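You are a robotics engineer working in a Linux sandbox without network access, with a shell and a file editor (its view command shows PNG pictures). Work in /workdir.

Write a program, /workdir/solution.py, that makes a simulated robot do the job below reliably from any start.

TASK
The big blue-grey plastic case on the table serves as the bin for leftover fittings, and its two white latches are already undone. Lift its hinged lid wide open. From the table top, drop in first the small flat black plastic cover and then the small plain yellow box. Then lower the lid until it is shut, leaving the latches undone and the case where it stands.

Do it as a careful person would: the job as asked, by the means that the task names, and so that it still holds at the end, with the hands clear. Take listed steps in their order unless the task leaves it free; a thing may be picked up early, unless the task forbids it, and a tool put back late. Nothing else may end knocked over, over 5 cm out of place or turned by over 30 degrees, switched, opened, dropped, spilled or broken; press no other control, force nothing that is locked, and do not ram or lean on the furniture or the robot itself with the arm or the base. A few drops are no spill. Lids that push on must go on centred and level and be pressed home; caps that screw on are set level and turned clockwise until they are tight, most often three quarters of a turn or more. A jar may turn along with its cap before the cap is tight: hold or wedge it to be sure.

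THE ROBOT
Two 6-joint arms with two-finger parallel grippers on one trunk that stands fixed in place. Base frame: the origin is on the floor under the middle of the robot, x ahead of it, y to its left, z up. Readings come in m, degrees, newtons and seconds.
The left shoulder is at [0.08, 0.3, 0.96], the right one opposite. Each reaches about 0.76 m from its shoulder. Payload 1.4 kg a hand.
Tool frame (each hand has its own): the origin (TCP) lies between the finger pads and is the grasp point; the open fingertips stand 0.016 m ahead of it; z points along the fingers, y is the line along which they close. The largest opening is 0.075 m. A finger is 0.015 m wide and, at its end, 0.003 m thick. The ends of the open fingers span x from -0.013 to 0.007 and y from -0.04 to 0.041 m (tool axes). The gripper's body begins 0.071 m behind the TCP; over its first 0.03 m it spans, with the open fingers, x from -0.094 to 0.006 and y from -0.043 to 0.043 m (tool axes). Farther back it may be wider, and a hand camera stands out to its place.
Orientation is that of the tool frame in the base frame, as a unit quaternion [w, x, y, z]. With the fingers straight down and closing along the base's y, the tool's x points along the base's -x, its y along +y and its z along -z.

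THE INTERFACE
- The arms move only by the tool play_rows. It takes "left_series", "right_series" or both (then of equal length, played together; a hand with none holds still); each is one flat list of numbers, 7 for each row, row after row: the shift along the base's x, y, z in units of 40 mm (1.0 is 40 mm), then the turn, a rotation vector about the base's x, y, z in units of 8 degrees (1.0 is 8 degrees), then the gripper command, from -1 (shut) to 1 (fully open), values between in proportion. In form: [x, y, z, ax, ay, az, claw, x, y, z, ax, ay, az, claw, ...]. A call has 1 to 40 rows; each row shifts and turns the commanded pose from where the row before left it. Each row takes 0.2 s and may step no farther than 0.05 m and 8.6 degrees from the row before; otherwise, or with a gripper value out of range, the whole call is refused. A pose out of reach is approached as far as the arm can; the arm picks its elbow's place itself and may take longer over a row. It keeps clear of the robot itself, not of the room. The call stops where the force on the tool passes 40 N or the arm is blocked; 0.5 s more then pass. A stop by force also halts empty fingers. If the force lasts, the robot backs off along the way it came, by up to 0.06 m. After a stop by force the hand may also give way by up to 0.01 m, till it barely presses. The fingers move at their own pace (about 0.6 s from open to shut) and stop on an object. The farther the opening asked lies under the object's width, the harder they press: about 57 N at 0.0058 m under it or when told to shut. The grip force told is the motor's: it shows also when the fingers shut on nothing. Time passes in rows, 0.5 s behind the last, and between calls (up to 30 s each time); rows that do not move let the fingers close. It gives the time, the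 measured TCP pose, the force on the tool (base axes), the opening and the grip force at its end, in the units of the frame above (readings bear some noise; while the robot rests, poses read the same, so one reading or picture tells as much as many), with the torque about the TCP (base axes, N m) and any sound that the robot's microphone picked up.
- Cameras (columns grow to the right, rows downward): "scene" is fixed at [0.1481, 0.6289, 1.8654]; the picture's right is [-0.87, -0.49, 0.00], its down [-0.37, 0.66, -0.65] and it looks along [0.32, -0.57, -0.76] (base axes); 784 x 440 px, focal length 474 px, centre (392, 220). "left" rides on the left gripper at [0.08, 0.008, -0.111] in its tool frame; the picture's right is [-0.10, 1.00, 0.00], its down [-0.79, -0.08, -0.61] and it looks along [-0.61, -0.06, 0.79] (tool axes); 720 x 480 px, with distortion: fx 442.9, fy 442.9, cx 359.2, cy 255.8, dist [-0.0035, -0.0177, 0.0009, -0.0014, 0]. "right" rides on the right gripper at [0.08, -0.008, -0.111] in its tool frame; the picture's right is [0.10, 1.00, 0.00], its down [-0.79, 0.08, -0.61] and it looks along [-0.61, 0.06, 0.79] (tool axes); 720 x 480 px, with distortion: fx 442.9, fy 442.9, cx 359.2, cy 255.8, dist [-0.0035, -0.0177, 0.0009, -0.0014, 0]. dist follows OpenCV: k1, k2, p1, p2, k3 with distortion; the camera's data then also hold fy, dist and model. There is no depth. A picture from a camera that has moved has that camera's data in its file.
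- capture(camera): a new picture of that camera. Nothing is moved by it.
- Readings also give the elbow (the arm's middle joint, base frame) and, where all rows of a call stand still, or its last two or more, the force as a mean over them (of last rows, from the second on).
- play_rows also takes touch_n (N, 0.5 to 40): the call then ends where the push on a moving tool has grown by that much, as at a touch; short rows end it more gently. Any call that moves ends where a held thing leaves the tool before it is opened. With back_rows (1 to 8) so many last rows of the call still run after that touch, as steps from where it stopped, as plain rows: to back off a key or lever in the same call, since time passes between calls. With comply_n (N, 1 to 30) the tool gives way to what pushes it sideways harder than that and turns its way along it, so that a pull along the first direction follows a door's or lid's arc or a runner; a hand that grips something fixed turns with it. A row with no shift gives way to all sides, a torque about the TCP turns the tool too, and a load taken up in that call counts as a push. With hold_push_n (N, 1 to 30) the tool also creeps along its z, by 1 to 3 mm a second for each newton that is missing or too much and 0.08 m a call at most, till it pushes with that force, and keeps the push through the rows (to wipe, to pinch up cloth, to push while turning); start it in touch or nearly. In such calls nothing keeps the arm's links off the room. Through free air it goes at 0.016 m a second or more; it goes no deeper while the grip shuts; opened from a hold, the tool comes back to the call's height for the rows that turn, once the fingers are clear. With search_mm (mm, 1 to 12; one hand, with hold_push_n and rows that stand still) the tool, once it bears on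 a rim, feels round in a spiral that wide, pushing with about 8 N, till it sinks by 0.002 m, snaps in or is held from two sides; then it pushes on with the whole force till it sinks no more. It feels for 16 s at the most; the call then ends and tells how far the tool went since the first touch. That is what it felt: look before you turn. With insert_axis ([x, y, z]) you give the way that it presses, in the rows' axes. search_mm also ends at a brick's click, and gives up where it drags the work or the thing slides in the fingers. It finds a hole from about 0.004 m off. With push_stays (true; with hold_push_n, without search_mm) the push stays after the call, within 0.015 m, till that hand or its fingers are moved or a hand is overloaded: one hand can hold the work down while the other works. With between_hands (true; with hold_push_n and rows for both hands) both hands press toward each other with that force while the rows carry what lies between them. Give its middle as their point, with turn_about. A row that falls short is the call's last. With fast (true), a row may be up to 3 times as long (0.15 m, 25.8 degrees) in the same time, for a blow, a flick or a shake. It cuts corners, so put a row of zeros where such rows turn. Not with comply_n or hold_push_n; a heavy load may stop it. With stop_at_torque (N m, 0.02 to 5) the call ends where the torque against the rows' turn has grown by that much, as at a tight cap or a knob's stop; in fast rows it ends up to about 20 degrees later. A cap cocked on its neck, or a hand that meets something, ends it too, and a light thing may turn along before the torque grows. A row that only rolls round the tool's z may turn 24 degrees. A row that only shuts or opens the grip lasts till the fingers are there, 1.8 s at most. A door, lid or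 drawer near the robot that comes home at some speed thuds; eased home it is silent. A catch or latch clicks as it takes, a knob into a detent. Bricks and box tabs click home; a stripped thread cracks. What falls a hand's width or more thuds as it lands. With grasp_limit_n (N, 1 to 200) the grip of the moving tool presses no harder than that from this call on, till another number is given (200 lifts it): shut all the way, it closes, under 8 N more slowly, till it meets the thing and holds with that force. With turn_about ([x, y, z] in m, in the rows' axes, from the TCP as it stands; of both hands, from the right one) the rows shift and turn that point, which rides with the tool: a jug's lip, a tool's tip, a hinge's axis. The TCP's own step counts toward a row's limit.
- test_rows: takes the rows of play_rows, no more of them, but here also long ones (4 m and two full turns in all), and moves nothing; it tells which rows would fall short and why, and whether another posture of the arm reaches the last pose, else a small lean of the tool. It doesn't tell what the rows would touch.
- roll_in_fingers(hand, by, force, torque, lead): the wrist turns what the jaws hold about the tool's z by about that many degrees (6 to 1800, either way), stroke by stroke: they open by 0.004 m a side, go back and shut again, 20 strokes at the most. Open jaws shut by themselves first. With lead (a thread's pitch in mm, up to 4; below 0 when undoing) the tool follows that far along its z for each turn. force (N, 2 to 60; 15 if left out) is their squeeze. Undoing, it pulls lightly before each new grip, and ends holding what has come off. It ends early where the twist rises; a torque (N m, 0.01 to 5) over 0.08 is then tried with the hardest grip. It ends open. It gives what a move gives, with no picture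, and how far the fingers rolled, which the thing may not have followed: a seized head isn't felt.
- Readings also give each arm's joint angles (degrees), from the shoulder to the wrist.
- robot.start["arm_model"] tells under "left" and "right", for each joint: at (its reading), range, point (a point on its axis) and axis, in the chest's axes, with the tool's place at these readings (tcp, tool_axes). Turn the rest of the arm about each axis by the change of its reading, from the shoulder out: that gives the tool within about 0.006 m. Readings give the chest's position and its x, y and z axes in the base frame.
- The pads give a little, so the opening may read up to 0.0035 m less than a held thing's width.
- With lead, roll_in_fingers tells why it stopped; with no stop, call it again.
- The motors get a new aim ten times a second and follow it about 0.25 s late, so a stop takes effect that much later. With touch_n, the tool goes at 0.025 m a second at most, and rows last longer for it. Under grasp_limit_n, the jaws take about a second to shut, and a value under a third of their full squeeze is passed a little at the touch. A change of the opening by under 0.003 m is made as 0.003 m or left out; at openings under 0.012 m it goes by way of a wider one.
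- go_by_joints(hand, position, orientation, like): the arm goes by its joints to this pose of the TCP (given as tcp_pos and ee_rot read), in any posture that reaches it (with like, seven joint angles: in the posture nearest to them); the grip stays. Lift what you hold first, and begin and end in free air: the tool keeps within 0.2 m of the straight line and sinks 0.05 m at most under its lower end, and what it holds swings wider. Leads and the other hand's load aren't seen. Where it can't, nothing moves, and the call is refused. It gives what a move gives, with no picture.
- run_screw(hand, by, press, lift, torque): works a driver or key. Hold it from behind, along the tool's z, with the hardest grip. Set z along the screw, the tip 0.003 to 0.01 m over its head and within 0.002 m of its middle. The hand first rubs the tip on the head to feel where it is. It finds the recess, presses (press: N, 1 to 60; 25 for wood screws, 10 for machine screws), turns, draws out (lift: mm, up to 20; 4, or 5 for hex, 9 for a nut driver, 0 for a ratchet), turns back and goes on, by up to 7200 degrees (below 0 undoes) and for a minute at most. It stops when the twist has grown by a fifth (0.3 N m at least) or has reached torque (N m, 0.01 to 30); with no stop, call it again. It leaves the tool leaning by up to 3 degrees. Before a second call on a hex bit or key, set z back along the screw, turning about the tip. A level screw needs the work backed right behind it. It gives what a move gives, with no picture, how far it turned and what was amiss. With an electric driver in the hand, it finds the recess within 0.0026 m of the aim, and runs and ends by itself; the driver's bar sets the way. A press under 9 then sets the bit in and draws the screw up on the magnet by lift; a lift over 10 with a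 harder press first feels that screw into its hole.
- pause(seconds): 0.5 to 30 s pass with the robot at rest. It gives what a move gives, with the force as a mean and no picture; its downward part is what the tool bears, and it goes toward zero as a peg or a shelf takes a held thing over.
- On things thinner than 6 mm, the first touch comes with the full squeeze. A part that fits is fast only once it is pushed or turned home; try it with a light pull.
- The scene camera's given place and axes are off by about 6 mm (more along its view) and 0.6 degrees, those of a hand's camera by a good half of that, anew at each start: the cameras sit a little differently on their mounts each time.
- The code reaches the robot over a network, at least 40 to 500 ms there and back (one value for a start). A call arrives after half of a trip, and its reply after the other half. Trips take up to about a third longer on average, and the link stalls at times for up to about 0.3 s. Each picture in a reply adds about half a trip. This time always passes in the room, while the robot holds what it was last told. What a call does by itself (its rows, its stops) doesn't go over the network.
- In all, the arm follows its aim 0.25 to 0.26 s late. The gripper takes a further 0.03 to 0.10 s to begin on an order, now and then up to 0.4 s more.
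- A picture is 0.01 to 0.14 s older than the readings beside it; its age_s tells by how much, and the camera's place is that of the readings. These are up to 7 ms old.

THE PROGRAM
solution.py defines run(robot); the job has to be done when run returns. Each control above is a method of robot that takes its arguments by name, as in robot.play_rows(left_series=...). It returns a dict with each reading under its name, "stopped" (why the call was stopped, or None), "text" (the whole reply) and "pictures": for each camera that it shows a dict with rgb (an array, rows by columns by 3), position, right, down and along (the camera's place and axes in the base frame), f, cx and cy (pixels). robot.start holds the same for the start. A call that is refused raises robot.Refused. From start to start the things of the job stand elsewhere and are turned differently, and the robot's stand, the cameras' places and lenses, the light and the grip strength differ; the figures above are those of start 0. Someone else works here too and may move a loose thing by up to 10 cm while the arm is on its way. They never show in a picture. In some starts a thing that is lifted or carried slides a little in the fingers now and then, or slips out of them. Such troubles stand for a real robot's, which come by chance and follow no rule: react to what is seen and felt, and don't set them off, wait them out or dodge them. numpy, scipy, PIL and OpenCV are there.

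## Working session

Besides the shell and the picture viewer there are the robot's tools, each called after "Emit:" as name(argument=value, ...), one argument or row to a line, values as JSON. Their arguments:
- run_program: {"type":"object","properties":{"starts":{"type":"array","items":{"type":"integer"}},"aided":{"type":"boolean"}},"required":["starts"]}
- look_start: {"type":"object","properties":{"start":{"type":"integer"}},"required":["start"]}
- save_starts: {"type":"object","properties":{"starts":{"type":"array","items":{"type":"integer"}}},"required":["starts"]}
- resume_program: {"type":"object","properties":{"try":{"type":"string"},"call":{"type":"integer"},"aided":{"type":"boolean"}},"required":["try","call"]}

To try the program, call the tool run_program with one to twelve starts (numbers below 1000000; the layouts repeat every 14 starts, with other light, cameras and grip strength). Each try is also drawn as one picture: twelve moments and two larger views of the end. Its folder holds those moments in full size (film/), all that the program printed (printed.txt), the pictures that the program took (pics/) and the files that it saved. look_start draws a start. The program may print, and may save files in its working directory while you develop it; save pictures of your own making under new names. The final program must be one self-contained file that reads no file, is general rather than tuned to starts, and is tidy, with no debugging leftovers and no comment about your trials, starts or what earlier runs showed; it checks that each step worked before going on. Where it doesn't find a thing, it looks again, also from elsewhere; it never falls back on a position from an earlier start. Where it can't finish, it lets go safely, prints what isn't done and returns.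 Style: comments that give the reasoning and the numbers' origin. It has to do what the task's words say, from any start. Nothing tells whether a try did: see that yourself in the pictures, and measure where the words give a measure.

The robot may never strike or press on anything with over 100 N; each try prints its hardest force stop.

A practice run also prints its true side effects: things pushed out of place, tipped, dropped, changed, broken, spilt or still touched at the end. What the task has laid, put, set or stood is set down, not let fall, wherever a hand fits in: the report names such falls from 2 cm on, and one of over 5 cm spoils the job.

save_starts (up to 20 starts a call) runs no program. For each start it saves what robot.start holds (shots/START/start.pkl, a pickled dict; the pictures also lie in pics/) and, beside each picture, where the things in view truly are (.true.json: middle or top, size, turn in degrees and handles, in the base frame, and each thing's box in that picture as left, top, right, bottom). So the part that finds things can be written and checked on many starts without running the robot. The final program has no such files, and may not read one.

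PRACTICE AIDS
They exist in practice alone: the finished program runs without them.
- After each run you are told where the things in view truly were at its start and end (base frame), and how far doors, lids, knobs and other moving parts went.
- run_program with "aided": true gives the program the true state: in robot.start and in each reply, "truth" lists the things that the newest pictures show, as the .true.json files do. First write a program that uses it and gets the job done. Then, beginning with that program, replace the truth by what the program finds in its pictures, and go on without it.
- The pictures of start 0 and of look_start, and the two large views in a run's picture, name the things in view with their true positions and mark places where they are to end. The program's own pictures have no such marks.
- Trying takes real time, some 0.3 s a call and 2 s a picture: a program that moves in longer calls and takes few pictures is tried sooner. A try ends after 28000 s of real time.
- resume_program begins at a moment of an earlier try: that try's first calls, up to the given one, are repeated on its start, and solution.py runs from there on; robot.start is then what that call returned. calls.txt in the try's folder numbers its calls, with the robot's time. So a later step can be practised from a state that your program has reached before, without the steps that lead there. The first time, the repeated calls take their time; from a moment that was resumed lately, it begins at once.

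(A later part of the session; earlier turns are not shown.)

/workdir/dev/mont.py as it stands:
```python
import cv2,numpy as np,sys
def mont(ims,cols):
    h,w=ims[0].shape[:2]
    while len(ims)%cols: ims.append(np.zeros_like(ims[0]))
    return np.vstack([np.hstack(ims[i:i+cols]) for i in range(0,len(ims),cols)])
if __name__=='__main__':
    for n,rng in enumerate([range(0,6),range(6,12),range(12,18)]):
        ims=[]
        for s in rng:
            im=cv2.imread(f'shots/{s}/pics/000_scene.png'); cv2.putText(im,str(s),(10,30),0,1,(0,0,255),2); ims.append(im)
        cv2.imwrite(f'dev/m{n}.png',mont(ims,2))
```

View /workdir/dev/z.png

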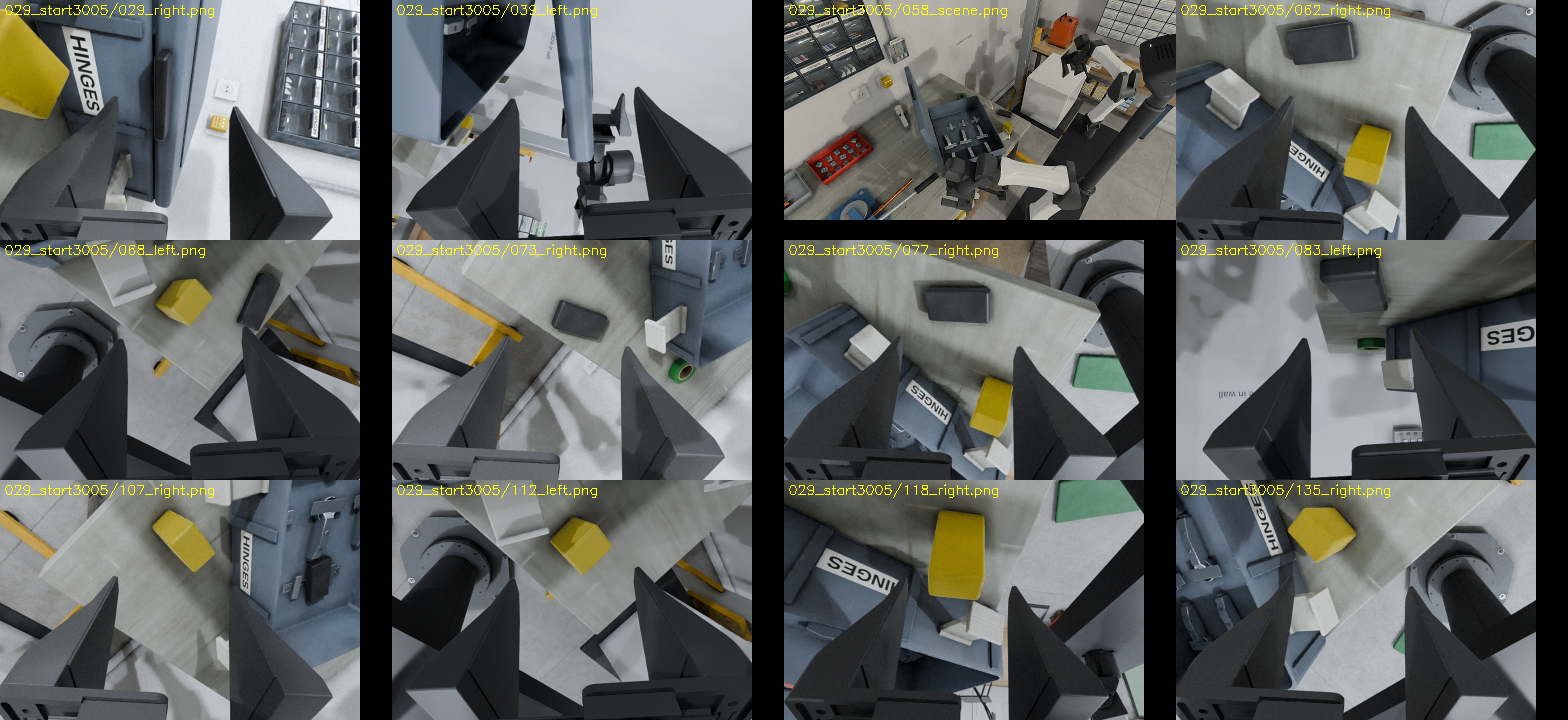

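Emit:
run_program(
  starts=[3007,3008,3009,3010,3011,3012,3013],
)

```text
start 3007: the program ran to its end; ended at 368 s after 146 calls; force stops 0; side effects: none; picture: runs/030_start3007/film.png
truly, at the start (base frame, m): hinge case lid middle [0.57, 0.159, 0.994], turned to -0.0 degrees (shut 0.0, open 100.0); stay cover middle [0.396, -0.117, 0.888], turned 13.0 degrees; hinge case middle [0.57, 0.16, 0.93], turned -30.0 degrees; bit box middle [0.41, -0.01, 0.919], turned -180.0 degrees; hinge case right latch middle [0.574, -0.053, 0.952], turned to 80.0 degrees (shut 0.0, open 80.0); pipe bender lever middle [0.532, 0.592, 0.945], turned to 0.0 degrees (shut 0.0, open 100.0); hinge case left latch middle [0.384, 0.057, 0.952], turned to 80.0 degrees (shut 0.0, open 80.0); socket parts drawer middle [0.524, 0.157, 0.749], slid to 0.0 (shut 0.0, open 0.372); last length of the pipe in the bender middle [0.58, 0.574, 0.92], turned to 0.0 degrees (shut 0.0, open 30.0); breakers drawer middle [0.524, 0.612, 0.749], slid to 0.0 (shut 0.0, open 0.372); fourth length of the pipe in the bender middle [0.58, 0.658, 0.92], turned to 0.0 degrees (shut 0.0, open 23.0); small wall unit middle [0.41, -0.68, 0.725], turned -90.0 degrees; third length of the pipe in the bender middle [0.58, 0.681, 0.92], turned to 0.0 degrees (shut 0.0, open 23.0)
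truly, at the end (base frame, m): hinge case lid middle [0.57, 0.159, 0.994], turned to -0.0 degrees (shut 0.0, open 100.0); stay cover middle [0.562, 0.119, 0.913], turned -82.0 degrees; hinge case middle [0.57, 0.16, 0.93], turned -30.0 degrees; bit box middle [0.427, 0.183, 0.912], turned 104.0 degrees; pipe bender lever middle [0.532, 0.592, 0.945], turned to 0.0 degrees (shut 0.0, open 100.0); cup hinge middle [0.509, 0.302, 0.895], turned -36.0 degrees; cup hinge middle [0.464, 0.224, 0.895], turned -29.0 degrees; last length of the pipe in the bender middle [0.58, 0.574, 0.92], turned to 0.0 degrees (shut 0.0, open 30.0); cup hinge middle [0.419, 0.145, 0.895], turned -30.0 degrees; fourth length of the pipe in the bender middle [0.58, 0.658, 0.92], turned to 0.0 degrees (shut 0.0, open 23.0); third length of the pipe in the bender middle [0.58, 0.681, 0.92], turned to 0.0 degrees (shut 0.0, open 23.0); cup hinge middle [0.612, 0.241, 0.895], turned -24.0 degrees; hinge case left latch middle [0.384, 0.058, 0.952], turned to 80.0 degrees (shut 0.0, open 80.0); breakers drawer middle [0.524, 0.612, 0.749], slid to 0.0 (shut 0.0, open 0.372); cup hinge middle [0.568, 0.165, 0.895], turned -35.0 degrees; small wall unit middle [0.41, -0.68, 0.725], turned -90.0 degrees
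truly, parts that move: hinge case lid turns from 0 (shut) to 100 (open) degrees: -0 at the start, -0 to 96.1 on the way, -0 at the end; hinge case right latch turns from 0 (shut) to 80 (open) degrees: 80 at the start, 80 to 80 on the way, 80 at the end; pipe bender lever turns from 0 (shut) to 100 (open) degrees: 0 at the start, 0 to 0 on the way, 0 at the end; hinge case left latch turns from 0 (shut) to 80 (open) degrees: 80 at the start, 80 to 80 on the way, 80 at the end; socket parts drawer slides from 0 (shut) to 372 (open) mm: 0 at the start, 0 to 0 on the way, 0 at the end; last length of the pipe in the bender turns from 0 (shut) to 30 (open) degrees: 0 at the start, 0 to 0 on the way, 0 at the end; breakers drawer slides from 0 (shut) to 372 (open) mm: 0 at the start, 0 to 0 on the way, 0 at the end; fourth length of the pipe in the bender turns from 0 (shut) to 23 (open) degrees: 0 at the start, 0 to 0 on the way, 0 at the end
Done: the cover and the box are in the case, and its lid is shut.

start 3008: the program ran to its end; ended at 364 s after 147 calls; force stops 0; side effects: none; picture: runs/030_start3008/film.png
truly, at the start (base frame, m): hinge case lid middle [0.57, 0.159, 0.994], turned to -0.0 degrees (shut 0.0, open 100.0); stay cover middle [0.432, -0.131, 0.888], turned -17.0 degrees; hinge case middle [0.57, 0.16, 0.93], turned -30.0 degrees; bit box middle [0.41, -0.01, 0.919], turned -180.0 degrees; hinge case right latch middle [0.574, -0.053, 0.952], turned to 80.0 degrees (shut 0.0, open 80.0); pipe bender lever middle [0.532, 0.592, 0.945], turned to 0.0 degrees (shut 0.0, open 100.0); hinge case left latch middle [0.384, 0.057, 0.952], turned to 80.0 degrees (shut 0.0, open 80.0); socket parts drawer middle [0.524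, 0.157, 0.749], slid to 0.0 (shut 0.0, open 0.372); last length of the pipe in the bender middle [0.58, 0.574, 0.92], turned to 0.0 degrees (shut 0.0, open 30.0); breakers drawer middle [0.524, 0.612, 0.749], slid to 0.0 (shut 0.0, open 0.372); fourth length of the pipe in the bender middle [0.58, 0.658, 0.92], turned to 0.0 degrees (shut 0.0, open 23.0); small wall unit middle [0.41, -0.68, 0.725], turned -90.0 degrees; third length of the pipe in the bender middle [0.58, 0.681, 0.92], turned to 0.0 degrees (shut 0.0, open 23.0); pipe bender roller middle [0.556, 0.71, 0.92], turned to 0.0 degrees (shut 0.0, open 360.0)
truly, at the end (base frame, m): hinge case lid middle [0.57, 0.16, 0.994], turned to -0.0 degrees (shut 0.0, open 100.0); stay cover middle [0.542, 0.24, 0.902], turned 20.0 degrees; hinge case middle [0.57, 0.16, 0.93], turned -30.0 degrees; bit box middle [0.463, 0.11, 0.911], turned 148.0 degrees; pipe bender lever middle [0.532, 0.592, 0.945], turned to 0.0 degrees (shut 0.0, open 100.0); cup hinge middle [0.509, 0.302, 0.895], turned -36.0 degrees; cup hinge middle [0.464, 0.224, 0.895], turned -28.0 degrees; last length of the pipe in the bender middle [0.58, 0.574, 0.92], turned to 0.0 degrees (shut 0.0, open 30.0); fourth length of the pipe in the bender middle [0.58, 0.658, 0.92], turned to 0.0 degrees (shut 0.0, open 23.0); third length of the pipe in the bender middle [0.58, 0.681, 0.92], turned to 0.0 degrees (shut 0.0, open 23.0); pipe bender roller middle [0.556, 0.71, 0.92], turned to 0.0 degrees (shut 0.0, open 360.0); cup hinge middle [0.612, 0.242, 0.895], turned -24.0 degrees; hinge case left latch middle [0.384, 0.058, 0.952], turned to 80.0 degrees (shut 0.0, open 80.0); cup hinge middle [0.569, 0.165, 0.895], turned -37.0 degrees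; breakers drawer middle [0.524, 0.612, 0.749], slid to 0.0 (shut 0.0, open 0.372); small wall unit middle [0.41, -0.68, 0.725], turned -90.0 degrees
truly, parts that move: hinge case lid turns from 0 (shut) to 100 (open) degrees: -0 at the start, -0 to 97 on the way, -0 at the end; hinge case right latch turns from 0 (shut) to 80 (open) degrees: 80 at the start, 80 to 80 on the way, 80 at the end; pipe bender lever turns from 0 (shut) to 100 (open) degrees: 0 at the start, 0 to 0 on the way, 0 at the end; hinge case left latch turns from 0 (shut) to 80 (open) degrees: 80 at the start, 80 to 80 on the way, 80 at the end; socket parts drawer slides from 0 (shut) to 372 (open) mm: 0 at the start, 0 to 0 on the way, 0 at the end; last length of the pipe in the bender turns from 0 (shut) to 30 (open) degrees: 0 at the start, 0 to 0 on the way, 0 at the end; breakers drawer slides from 0 (shut) to 372 (open) mm: 0 at the start, 0 to 0 on the way, 0 at the end; fourth length of the pipe in the bender turns from 0 (shut) to 23 (open) degrees: 0 at the start, 0 to 0 on the way, 0 at the end
Done: the cover and the box are in the case, and its lid is shut.

start 3009: the program ran to its end; ended at 355 s after 141 calls; force stops 0; side effects: none; picture: runs/030_start3009/film.png
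truly, at the start (base frame, m): hinge case lid middle [0.57, 0.109, 0.994], turned to -0.0 degrees (shut 0.0, open 100.0); stay cover middle [0.407, -0.181, 0.888], turned -144.0 degrees; hinge case middle [0.57, 0.11, 0.93], turned -30.0 degrees; bit box middle [0.41, -0.06, 0.919], turned -180.0 degrees; hinge case right latch middle [0.574, -0.103, 0.952], turned to 80.0 degrees (shut 0.0, open 80.0); hinge case left latch middle [0.384, 0.007, 0.952], turned to 80.0 degrees (shut 0.0, open 80.0); socket parts drawer middle [0.524, 0.107, 0.749], slid to 0.0 (shut 0.0, open 0.372); pipe bender lever middle [0.532, 0.542, 0.945], turned to 0.0 degrees (shut 0.0, open 100.0); last length of the pipe in the bender middle [0.58, 0.524, 0.92], turned to 0.0 degrees (shut 0.0, open 30.0); breakers drawer middle [0.524, 0.562, 0.749], slid to 0.0 (shut 0.0, open 0.372); insulating tape middle [0.79, -0.11, 0.889], turned -90.0 degrees
truly, at the end (base frame, m): hinge case lid middle [0.57, 0.109, 0.994], turned to -0.0 degrees (shut 0.0, open 100.0); stay cover middle [0.481, 0.11, 0.913], turned -84.0 degrees; hinge case middle [0.57, 0.11, 0.93], turned -30.0 degrees; bit box middle [0.614, 0.032, 0.907], turned -21.0 degrees; pipe bender lever middle [0.532, 0.542, 0.945], turned to 0.0 degrees (shut 0.0, open 100.0); cup hinge middle [0.509, 0.252, 0.895], turned -36.0 degrees; last length of the pipe in the bender middle [0.58, 0.524, 0.92], turned to 0.0 degrees (shut 0.0, open 30.0); cup hinge middle [0.464, 0.174, 0.895], turned -28.0 degrees; cup hinge middle [0.419, 0.096, 0.895], turned -29.0 degrees; cup hinge middle [0.612, 0.191, 0.895], turned -24.0 degrees
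truly, parts that move: hinge case lid turns from 0 (shut) to 100 (open) degrees: -0 at the start, -0 to 95.4 on the way, -0 at the end; hinge case right latch turns from 0 (shut) to 80 (open) degrees: 80 at the start, 80 to 80 on the way, 80 at the end; hinge case left latch turns from 0 (shut) to 80 (open) degrees: 80 at the start, 80 to 80 on the way, 80 at the end; socket parts drawer slides from 0 (shut) to 372 (open) mm: 0 at the start, 0 to 0 on the way, 0 at the end; pipe bender lever turns from 0 (shut) to 100 (open) degrees: 0 at the start, 0 to 0 on the way, 0 at the end; last length of the pipe in the bender turns from 0 (shut) to 30 (open) degrees: 0 at the start, 0 to 0 on the way, 0 at the end; breakers drawer slides from 0 (shut) to 372 (open) mm: 0 at the start, 0 to 0 on the way, 0 at the end
Done: the cover and the box are in the case, and its lid is shut.

start 3010: the program ran to its end; ended at 374 s after 146 calls; force stops 0; side effects: none; picture: runs/030_start3010/film.png
truly, at the start (base frame, m): hinge case lid middle [0.57, 0.109, 0.994], turned to -0.0 degrees (shut 0.0, open 100.0); stay cover middle [0.384, -0.188, 0.888], turned 175.0 degrees; hinge case middle [0.57, 0.11, 0.93], turned -30.0 degrees; bit box middle [0.41, -0.06, 0.919], turned -180.0 degrees; hinge case right latch middle [0.574, -0.103, 0.952], turned to 80.0 degrees (shut 0.0, open 80.0); hinge case left latch middle [0.384, 0.007, 0.952], turned to 80.0 degrees (shut 0.0, open 80.0); socket parts drawer middle [0.524, 0.107, 0.749], slid to 0.0 (shut 0.0, open 0.372); pipe bender lever middle [0.532, 0.542, 0.945], turned to 0.0 degrees (shut 0.0, open 100.0); last length of the pipe in the bender middle [0.58, 0.524, 0.92], turned to 0.0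 degrees (shut 0.0, open 30.0); breakers drawer middle [0.524, 0.562, 0.749], slid to 0.0 (shut 0.0, open 0.372); fourth length of the pipe in the bender middle [0.58, 0.608, 0.92], turned to 0.0 degrees (shut 0.0, open 23.0); third length of the pipe in the bender middle [0.58, 0.631, 0.92], turned to 0.0 degrees (shut 0.0, open 23.0); insulating tape middle [0.79, -0.11, 0.889], turned -90.0 degrees
truly, at the end (base frame, m): hinge case lid middle [0.57, 0.111, 0.994], turned to -0.0 degrees (shut 0.0, open 100.0); stay cover middle [0.589, 0.065, 0.898], turned 159.0 degrees; hinge case middle [0.571, 0.112, 0.93], turned -30.0 degrees; bit box middle [0.483, 0.108, 0.907], turned -154.0 degrees; pipe bender lever middle [0.532, 0.542, 0.945], turned to 0.0 degrees (shut 0.0, open 100.0); cup hinge middle [0.51, 0.254, 0.895], turned -37.0 degrees; last length of the pipe in the bender middle [0.58, 0.524, 0.92], turned to 0.0 degrees (shut 0.0, open 30.0); cup hinge middle [0.466, 0.178, 0.895], turned -27.0 degrees; fourth length of the pipe in the bender middle [0.58, 0.608, 0.92], turned to 0.0 degrees (shut 0.0, open 23.0); third length of the pipe in the bender middle [0.58, 0.631, 0.92], turned to 0.0 degrees (shut 0.0, open 23.0); second length of the pipe in the bender middle [0.58, 0.655, 0.92], turned to 0.0 degrees (shut 0.0, open 23.0); cup hinge middle [0.42, 0.098, 0.895], turned -29.0 degrees
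truly, parts that move: hinge case lid turns from 0 (shut) to 100 (open) degrees: -0 at the start, -0 to 96.3 on the way, -0 at the end; hinge case right latch turns from 0 (shut) to 80 (open) degrees: 80 at the start, 80 to 80 on the way, 80 at the end; hinge case left latch turns from 0 (shut) to 80 (open) degrees: 80 at the start, 80 to 80 on the way, 80 at the end; socket parts drawer slides from 0 (shut) to 372 (open) mm: 0 at the start, 0 to 0 on the way, 0 at the end; pipe bender lever turns from 0 (shut) to 100 (open) degrees: 0 at the start, 0 to 0 on the way, 0 at the end; last length of the pipe in the bender turns from 0 (shut) to 30 (open) degrees: 0 at the start, 0 to 0 on the way, 0 at the end; breakers drawer slides from 0 (shut) to 372 (open) mm: 0 at the start, 0 to 0 on the way, 0 at the end; fourth length of the pipe in the bender turns from 0 (shut) to 23 (open) degrees: 0 at the start, 0 to 0 on the way, 0 at the end
Done: the cover and the box are in the case, and its lid is shut.

start 3011: the program ran to its end; ended at 378 s after 146 calls; force stops 0; side effects: none; picture: runs/030_start3011/film.png
truly, at the start (base frame, m): hinge case lid middle [0.57, 0.159, 0.994], turned to -0.0 degrees (shut 0.0, open 100.0); stay cover middle [0.373, -0.121, 0.888], turned 72.0 degrees; hinge case middle [0.57, 0.16, 0.93], turned -30.0 degrees; bit box middle [0.41, -0.01, 0.919], turned -180.0 degrees; hinge case right latch middle [0.574, -0.053, 0.952], turned to 80.0 degrees (shut 0.0, open 80.0); pipe bender lever middle [0.532, 0.592, 0.945], turned to 0.0 degrees (shut 0.0, open 100.0); hinge case left latch middle [0.384, 0.057, 0.952], turned to 80.0 degrees (shut 0.0, open 80.0); socket parts drawer middle [0.524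, 0.157, 0.749], slid to 0.0 (shut 0.0, open 0.372); last length of the pipe in the bender middle [0.58, 0.574, 0.92], turned to 0.0 degrees (shut 0.0, open 30.0); breakers drawer middle [0.524, 0.612, 0.749], slid to 0.0 (shut 0.0, open 0.372); fourth length of the pipe in the bender middle [0.58, 0.658, 0.92], turned to 0.0 degrees (shut 0.0, open 23.0); small wall unit middle [0.41, -0.68, 0.725], turned -90.0 degrees; third length of the pipe in the bender middle [0.58, 0.681, 0.92], turned to 0.0 degrees (shut 0.0, open 23.0)
truly, at the end (base frame, m): hinge case lid middle [0.573, 0.158, 0.994], turned to -0.0 degrees (shut 0.0, open 100.0); stay cover middle [0.532, 0.163, 0.905], turned 88.0 degrees; hinge case middle [0.573, 0.159, 0.93], turned -30.0 degrees; pipe bender lever middle [0.532, 0.592, 0.945], turned to 0.0 degrees (shut 0.0, open 100.0); cup hinge middle [0.512, 0.301, 0.895], turned -36.0 degrees; cup hinge middle [0.467, 0.224, 0.895], turned -29.0 degrees; last length of the pipe in the bender middle [0.58, 0.574, 0.92], turned to 0.0 degrees (shut 0.0, open 30.0); cup hinge middle [0.422, 0.145, 0.895], turned -29.0 degrees; fourth length of the pipe in the bender middle [0.58, 0.658, 0.92], turned to 0.0 degrees (shut 0.0, open 23.0); third length of the pipe in the bender middle [0.58, 0.681, 0.92], turned to 0.0 degrees (shut 0.0, open 23.0); hinge case left latch middle [0.387, 0.057, 0.952], turned to 80.0 degrees (shut 0.0, open 80.0); cup hinge middle [0.615, 0.241, 0.895], turned -24.0 degrees; breakers drawer middle [0.524, 0.612, 0.749], slid to 0.0 (shut 0.0, open 0.372); cup hinge middle [0.571, 0.164, 0.895], turned -35.0 degrees; small wall unit middle [0.41, -0.68, 0.725], turned -90.0 degrees
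truly, parts that move: hinge case lid turns from 0 (shut) to 100 (open) degrees: -0 at the start, -0 to 97.4 on the way, -0 at the end; hinge case right latch turns from 0 (shut) to 80 (open) degrees: 80 at the start, 80 to 80 on the way, 80 at the end; pipe bender lever turns from 0 (shut) to 100 (open) degrees: 0 at the start, 0 to 0 on the way, 0 at the end; hinge case left latch turns from 0 (shut) to 80 (open) degrees: 80 at the start, 80 to 80 on the way, 80 at the end; socket parts drawer slides from 0 (shut) to 372 (open) mm: 0 at the start, 0 to 0 on the way, 0 at the end; last length of the pipe in the bender turns from 0 (shut) to 30 (open) degrees: 0 at the start, 0 to 0 on the way, 0 at the end; breakers drawer slides from 0 (shut) to 372 (open) mm: 0 at the start, 0 to 0 on the way, 0 at the end; fourth length of the pipe in the bender turns from 0 (shut) to 23 (open) degrees: 0 at the start, 0 to 0 on the way, 0 at the end
Done: the cover and the box are in the case, and its lid is shut.

start 3012: the program ran to its end; ended at 450 s after 159 calls; force stops 0; side effects: none; picture: runs/030_start3012/film.png
truly, at the start (base frame, m): hinge case lid middle [0.57, 0.159, 0.994], turned to -0.0 degrees (shut 0.0, open 100.0); stay cover middle [0.396, -0.116, 0.888], turned 12.0 degrees; hinge case middle [0.57, 0.16, 0.93], turned -30.0 degrees; bit box middle [0.41, -0.01, 0.919], turned -180.0 degrees; hinge case right latch middle [0.574, -0.053, 0.952], turned to 80.0 degrees (shut 0.0, open 80.0); pipe bender lever middle [0.532, 0.592, 0.945], turned to 0.0 degrees (shut 0.0, open 100.0); hinge case left latch middle [0.384, 0.057, 0.952], turned to 80.0 degrees (shut 0.0, open 80.0); socket parts drawer middle [0.524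, 0.157, 0.749], slid to 0.0 (shut 0.0, open 0.372); last length of the pipe in the bender middle [0.58, 0.574, 0.92], turned to 0.0 degrees (shut 0.0, open 30.0); breakers drawer middle [0.524, 0.612, 0.749], slid to 0.0 (shut 0.0, open 0.372); fourth length of the pipe in the bender middle [0.58, 0.658, 0.92], turned to 0.0 degrees (shut 0.0, open 23.0); small wall unit middle [0.41, -0.68, 0.725], turned -90.0 degrees; third length of the pipe in the bender middle [0.58, 0.681, 0.92], turned to 0.0 degrees (shut 0.0, open 23.0); pipe bender roller middle [0.556, 0.71, 0.92], turned to 0.0 degrees (shut 0.0, open 360.0)
truly, at the end (base frame, m): hinge case lid middle [0.57, 0.159, 0.994], turned to -0.0 degrees (shut 0.0, open 100.0); stay cover middle [0.592, 0.203, 0.913], turned 18.0 degrees; hinge case middle [0.57, 0.16, 0.93], turned -30.0 degrees; bit box middle [0.587, 0.053, 0.908], turned -125.0 degrees; pipe bender lever middle [0.532, 0.592, 0.945], turned to 0.0 degrees (shut 0.0, open 100.0); cup hinge middle [0.509, 0.302, 0.895], turned -36.0 degrees; cup hinge middle [0.464, 0.224, 0.895], turned -28.0 degrees; last length of the pipe in the bender middle [0.58, 0.574, 0.92], turned to 0.0 degrees (shut 0.0, open 30.0); cup hinge middle [0.419, 0.146, 0.895], turned -29.0 degrees; fourth length of the pipe in the bender middle [0.58, 0.658, 0.92], turned to 0.0 degrees (shut 0.0, open 23.0); third length of the pipe in the bender middle [0.58, 0.681, 0.92], turned to 0.0 degrees (shut 0.0, open 23.0); pipe bender roller middle [0.556, 0.71, 0.92], turned to 0.0 degrees (shut 0.0, open 360.0); cup hinge middle [0.612, 0.242, 0.895], turned -24.0 degrees; hinge case left latch middle [0.384, 0.058, 0.952], turned to 80.0 degrees (shut 0.0, open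 80.0); breakers drawer middle [0.524, 0.612, 0.749], slid to 0.0 (shut 0.0, open 0.372); cup hinge middle [0.568, 0.165, 0.895], turned -35.0 degrees
truly, parts that move: hinge case lid turns from 0 (shut) to 100 (open) degrees: -0 at the start, -0 to 95.8 on the way, -0 at the end; hinge case right latch turns from 0 (shut) to 80 (open) degrees: 80 at the start, 80 to 80 on the way, 80 at the end; pipe bender lever turns from 0 (shut) to 100 (open) degrees: 0 at the start, 0 to 0 on the way, 0 at the end; hinge case left latch turns from 0 (shut) to 80 (open) degrees: 80 at the start, 80 to 80 on the way, 80 at the end; socket parts drawer slides from 0 (shut) to 372 (open) mm: 0 at the start, 0 to 0 on the way, 0 at the end; last length of the pipe in the bender turns from 0 (shut) to 30 (open) degrees: 0 at the start, 0 to 0 on the way, 0 at the end; breakers drawer slides from 0 (shut) to 372 (open) mm: 0 at the start, 0 to 0 on the way, 0 at the end; fourth length of the pipe in the bender turns from 0 (shut) to 23 (open) degrees: 0 at the start, 0 to 0 on the way, 0 at the end
The black cover is not where it was seen.
Done: the cover and the box are in the case, and its lid is shut.

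start 3013: the program ran to its end; ended at 364 s after 146 calls; force stops 0; side effects: none; picture: runs/030_start3013/film.png
truly, at the start (base frame, m): hinge case lid middle [0.62, 0.159, 0.994], turned to -0.0 degrees (shut 0.0, open 100.0); stay cover middle [0.471, -0.137, 0.888], turned 161.0 degrees; hinge case middle [0.62, 0.16, 0.93], turned -30.0 degrees; bit box middle [0.46, -0.01, 0.919], turned -180.0 degrees; hinge case left latch middle [0.434, 0.057, 0.952], turned to 80.0 degrees (shut 0.0, open 80.0); socket parts drawer middle [0.574, 0.157, 0.749], slid to 0.0 (shut 0.0, open 0.372); hinge case right latch middle [0.624, -0.053, 0.952], turned to 80.0 degrees (shut 0.0, open 80.0); pipe bender lever middle [0.582, 0.592, 0.945], turned to 0.0 degrees (shut 0.0, open 100.0); small wall unit middle [0.46, -0.68, 0.725], turned -90.0 degrees; breakers drawer middle [0.574, 0.612, 0.749], slid to 0.0 (shut 0.0, open 0.372)
truly, at the end (base frame, m): hinge case lid middle [0.62, 0.16, 0.994], turned to -0.0 degrees (shut 0.0, open 100.0); stay cover middle [0.645, 0.219, 0.91], turned 173.0 degrees; hinge case middle [0.62, 0.16, 0.93], turned -30.0 degrees; bit box middle [0.546, 0.111, 0.912], turned 133.0 degrees; pipe bender lever middle [0.582, 0.592, 0.945], turned to 0.0 degrees (shut 0.0, open 100.0); cup hinge middle [0.559, 0.302, 0.895], turned -36.0 degrees; cup hinge middle [0.514, 0.224, 0.895], turned -28.0 degrees; cup hinge middle [0.469, 0.146, 0.895], turned -29.0 degrees; hinge case left latch middle [0.434, 0.058, 0.952], turned to 80.0 degrees (shut 0.0, open 80.0)
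truly, parts that move: hinge case lid turns from 0 (shut) to 100 (open) degrees: -0 at the start, -0 to 94.6 on the way, -0 at the end; hinge case left latch turns from 0 (shut) to 80 (open) degrees: 80 at the start, 80 to 80 on the way, 80 at the end; socket parts drawer slides from 0 (shut) to 372 (open) mm: 0 at the start, 0 to 0 on the way, 0 at the end; hinge case right latch turns from 0 (shut) to 80 (open) degrees: 80 at the start, 80 to 80 on the way, 80 at the end; pipe bender lever turns from 0 (shut) to 100 (open) degrees: 0 at the start, 0 to 0 on the way, 0 at the end; breakers drawer slides from 0 (shut) to 372 (open) mm: 0 at the start, 0 to 0 on the way, 0 at the end; pipe bender roller turns from 0 (shut) to 360 (open) degrees: 0 at the start, 0 to 0 on the way, 0 at the end
Done: the cover and the box are in the case, and its lid is shut.
```

```bash
cd /workdir; md5sum solution.py; ls runs | tail -20; ls runs/030_start3011 runs/030_start3011/pics runs/030_start3011/film; cat runs/030_start3011/printed.txt
```

```text
3d0b7d107474db698f2bb14a1d50e2b8  solution.py
027_start5003
027_start5004
027_start5005
027_start5018
027_start5019
028_start5004
029_start3000
029_start3001
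029_start3002
029_start3003
029_start3004
029_start3005
029_start3006
030_start3007
030_start3008
030_start3009
030_start3010
030_start3011
030_start3012
030_start3013
runs/030_start3011:
calls.txt
film
film.png
pics
printed.txt
solution.py

runs/030_start3011/film:
00_0s.png
01_22s.png
02_39s.png
03_61s.png
04_82s.png
05_98s.png
06_125s.png
07_178s.png
08_217s.png
09_274s.png
10_323s.png
11_378s.png

runs/030_start3011/pics:
000_left.json
000_left.png
000_right.json
000_right.png
000_scene.json
000_scene.png
007_scene.json
007_scene.png
011_right.json
011_right.png
015_left.json
015_left.png
019_left.json
019_left.png
024_right.json
024_right.png
028_right.json
028_right.png
038_left.json
038_left.png
057_scene.json
057_scene.png
061_right.json
061_right.png
067_left.json
067_left.png
073_right.json
073_right.png
076_right.json
076_right.png
080_right.json
080_right.png
085_left.json
085_left.png
091_right.json
091_right.png
112_left.json
112_left.png
117_right.json
117_right.png
122_right.json
122_right.png
141_right.json
141_right.png
146_left.json
146_left.png
158_right.json
158_right.png
161_right.json
161_right.png
177_scene.json
177_scene.png
180_right.json
180_right.png
Done: the cover and the box are in the case, and its lid is shut.
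```

```bash
cd /workdir; cat dev/show.py; R=runs/030_start3011/pics; python3 dev/show.py 3 0.8 $R/000_scene.png $R/112_left.png $R/117_right.png $R/122_right.png $R/141_right.png $R/146_left.png $R/158_right.png $R/177_scene.png $R/180_right.png
```

```text
import cv2,sys,numpy as np
sys.path.insert(0,'/workdir/dev')
from mont import mont
# show.py cols scale files...
cols=int(sys.argv[1]); sc=float(sys.argv[2]); ims=[]
for f in sys.argv[3:]:
    im=cv2.imread(f); c=np.zeros((480,784,3),np.uint8)
    if im.shape[0]>480 or im.shape[1]>784:
        k=min(480/im.shape[0],784/im.shape[1]); im=cv2.resize(im,None,fx=k,fy=k,interpolation=cv2.INTER_AREA)
    c[:im.shape[0],:im.shape[1]]=im[:480,:784]
    c=cv2.resize(c,None,fx=sc,fy=sc,interpolation=cv2.INTER_AREA if sc<1 else cv2.INTER_CUBIC)
    cv2.putText(c,'/'.join(f.split('/')[-3:]).replace('/pics','').replace('/film',''),(4,14),0,0.45,(0,255,255),1); ims.append(c)
cv2.imwrite('/workdir/dev/z.png',mont(ims,cols))
```

View /workdir/dev/z.png

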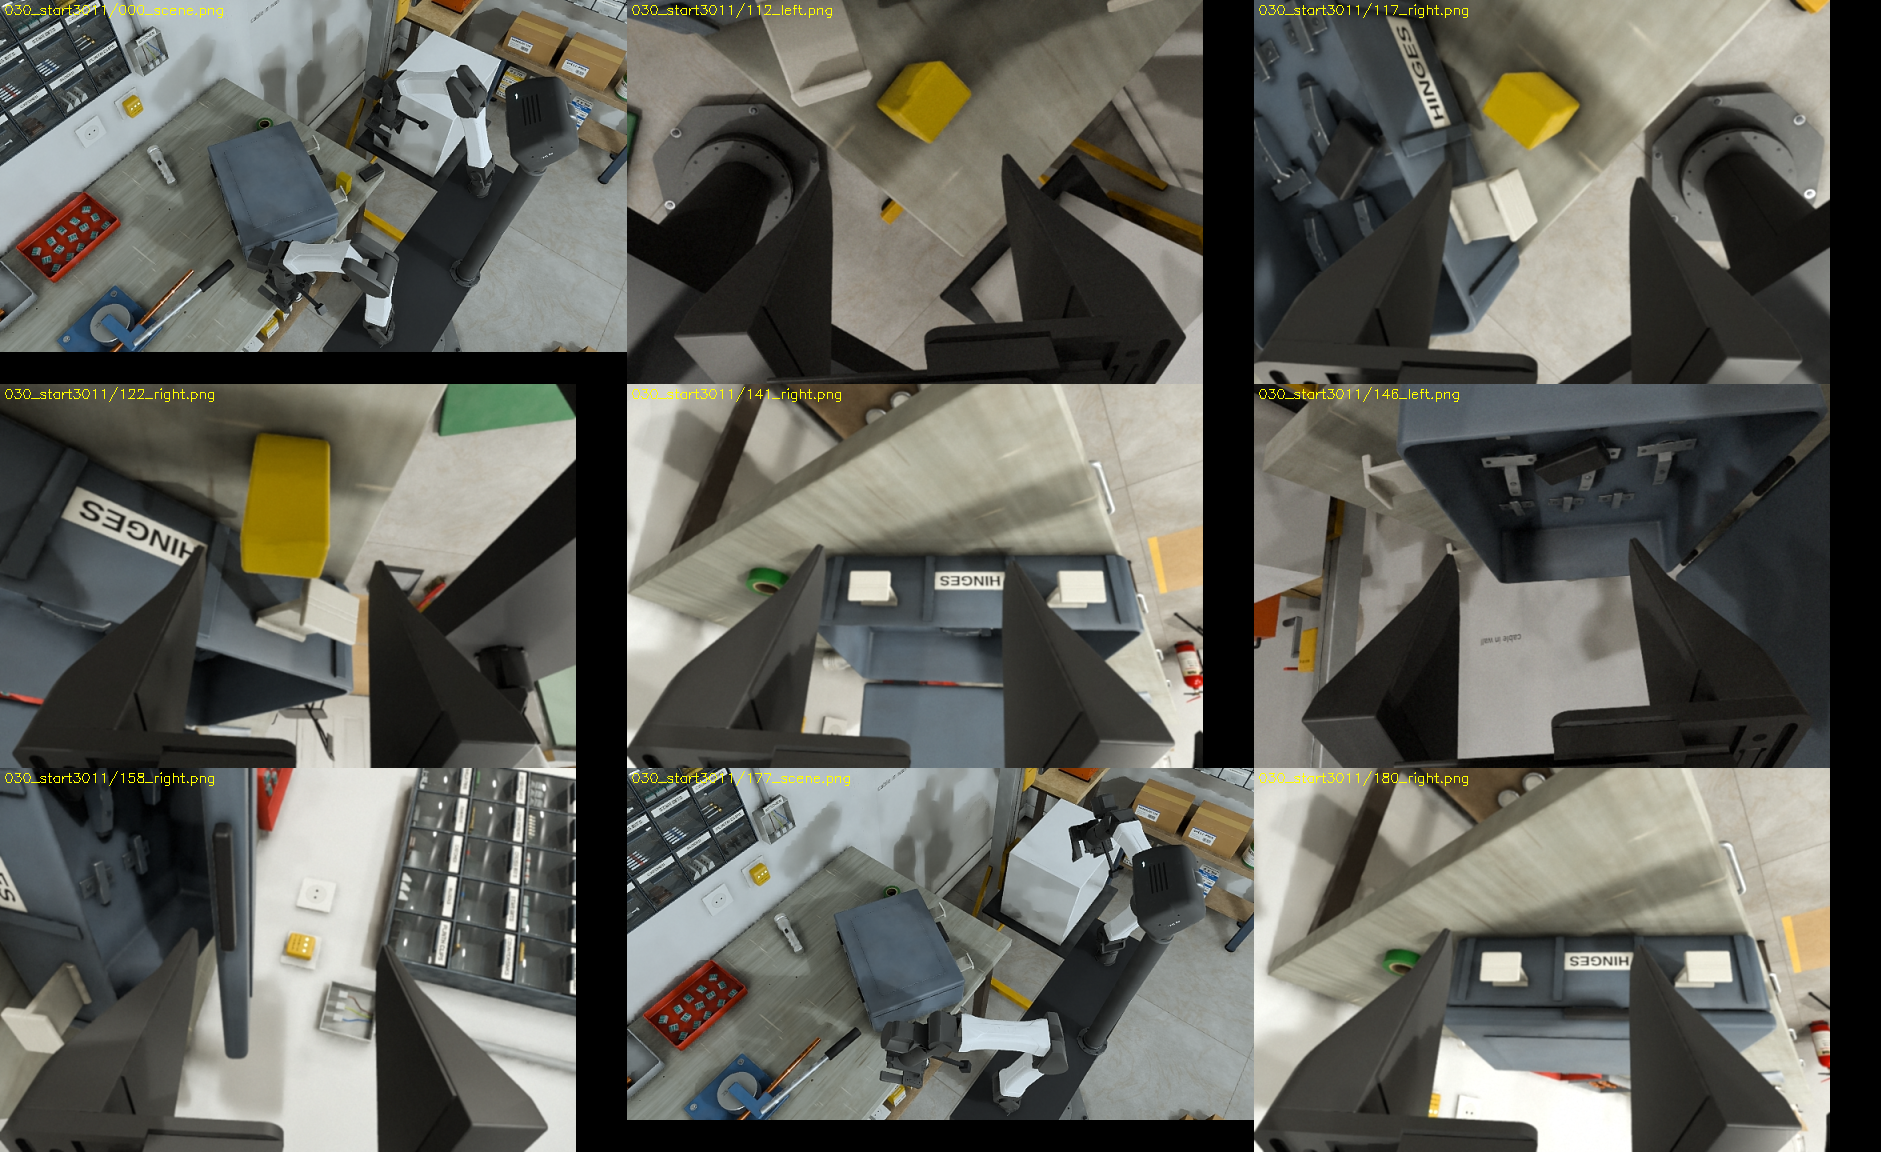

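```bash
cd /workdir; R=runs/030_start3011; sed -n 120,150p $R/calls.txt | cut -c1-220; python3 dev/show.py 2 1.2 $R/film/08_217s.png $R/film/09_274s.png $R/film/10_323s.png $R/pics/161_right.png
```

```text
120 316.2 s play_rows
121 318.0 s play_rows
122 321.9 s play_rows
123 323.1 s play_rows
124 324.2 s pause
125 324.2 s capture
126 328.4 s play_rows
127 329.5 s pause
128 329.6 s capture
129 333.8 s play_rows
130 334.5 s play_rows
131 336.5 s play_rows
132 338.1 s play_rows
133 339.3 s play_rows
134 341.7 s play_rows
135 344.7 s play_rows
136 347.3 s play_rows
137 348.9 s play_rows
138 350.8 s play_rows
139 357.0 s play_rows
140 361.6 s play_rows
141 362.6 s pause
142 362.7 s capture
143 370.0 s play_rows
144 371.1 s pause
145 371.1 s capture
146 378.1 s play_rows
```

View /workdir/dev/z.png

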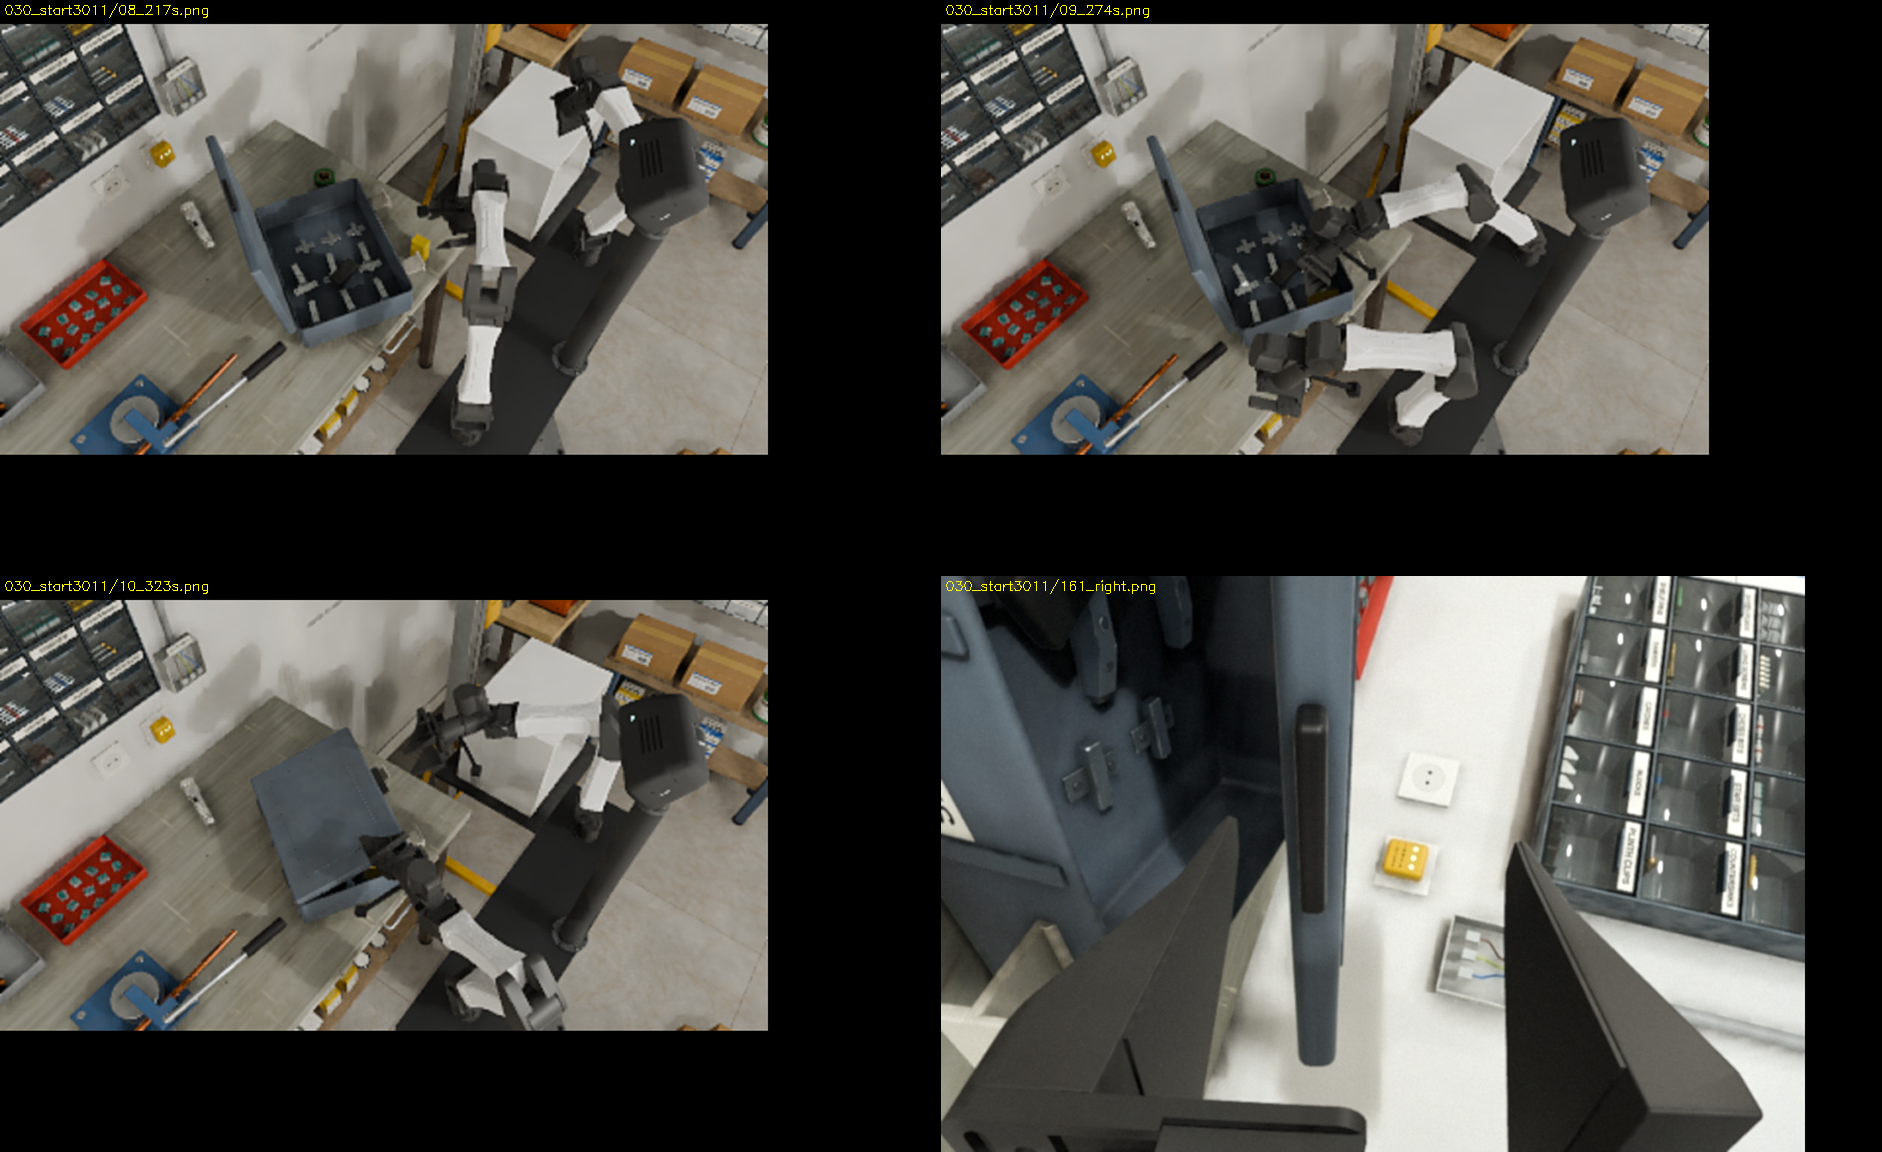

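```bash
cd /workdir; python3 - <<'E'
import cv2,numpy as np
im=cv2.imread('runs/030_start3011/film/09_274s.png'); print(im.shape)
h,w=im.shape[:2]
k=w/640
c=im[int(140*k):int(290*k),int(200*k):int(400*k)]
c=cv2.resize(c,None,fx=5/k,fy=5/k,interpolation=cv2.INTER_CUBIC)
c=(255*(c/255.)**0.55).astype(np.uint8)
cv2.imwrite('dev/z.png',c)
E
sed -n 92,112p runs/030_start3011/calls.txt
```

```text
(400, 640, 3)
92 247.2 s play_rows
93 248.2 s pause
94 248.3 s capture
95 250.8 s play_rows
96 252.0 s play_rows
97 252.8 s play_rows
98 253.7 s play_rows
99 254.5 s play_rows
100 255.3 s play_rows
101 259.0 s play_rows
102 261.6 s play_rows
103 267.8 s play_rows
104 270.9 s play_rows
105 272.1 s play_rows
106 273.9 s play_rows
107 275.7 s play_rows
108 280.3 s play_rows
109 283.6 s play_rows
110 284.7 s pause
111 284.8 s capture
112 290.4 s play_rows
```

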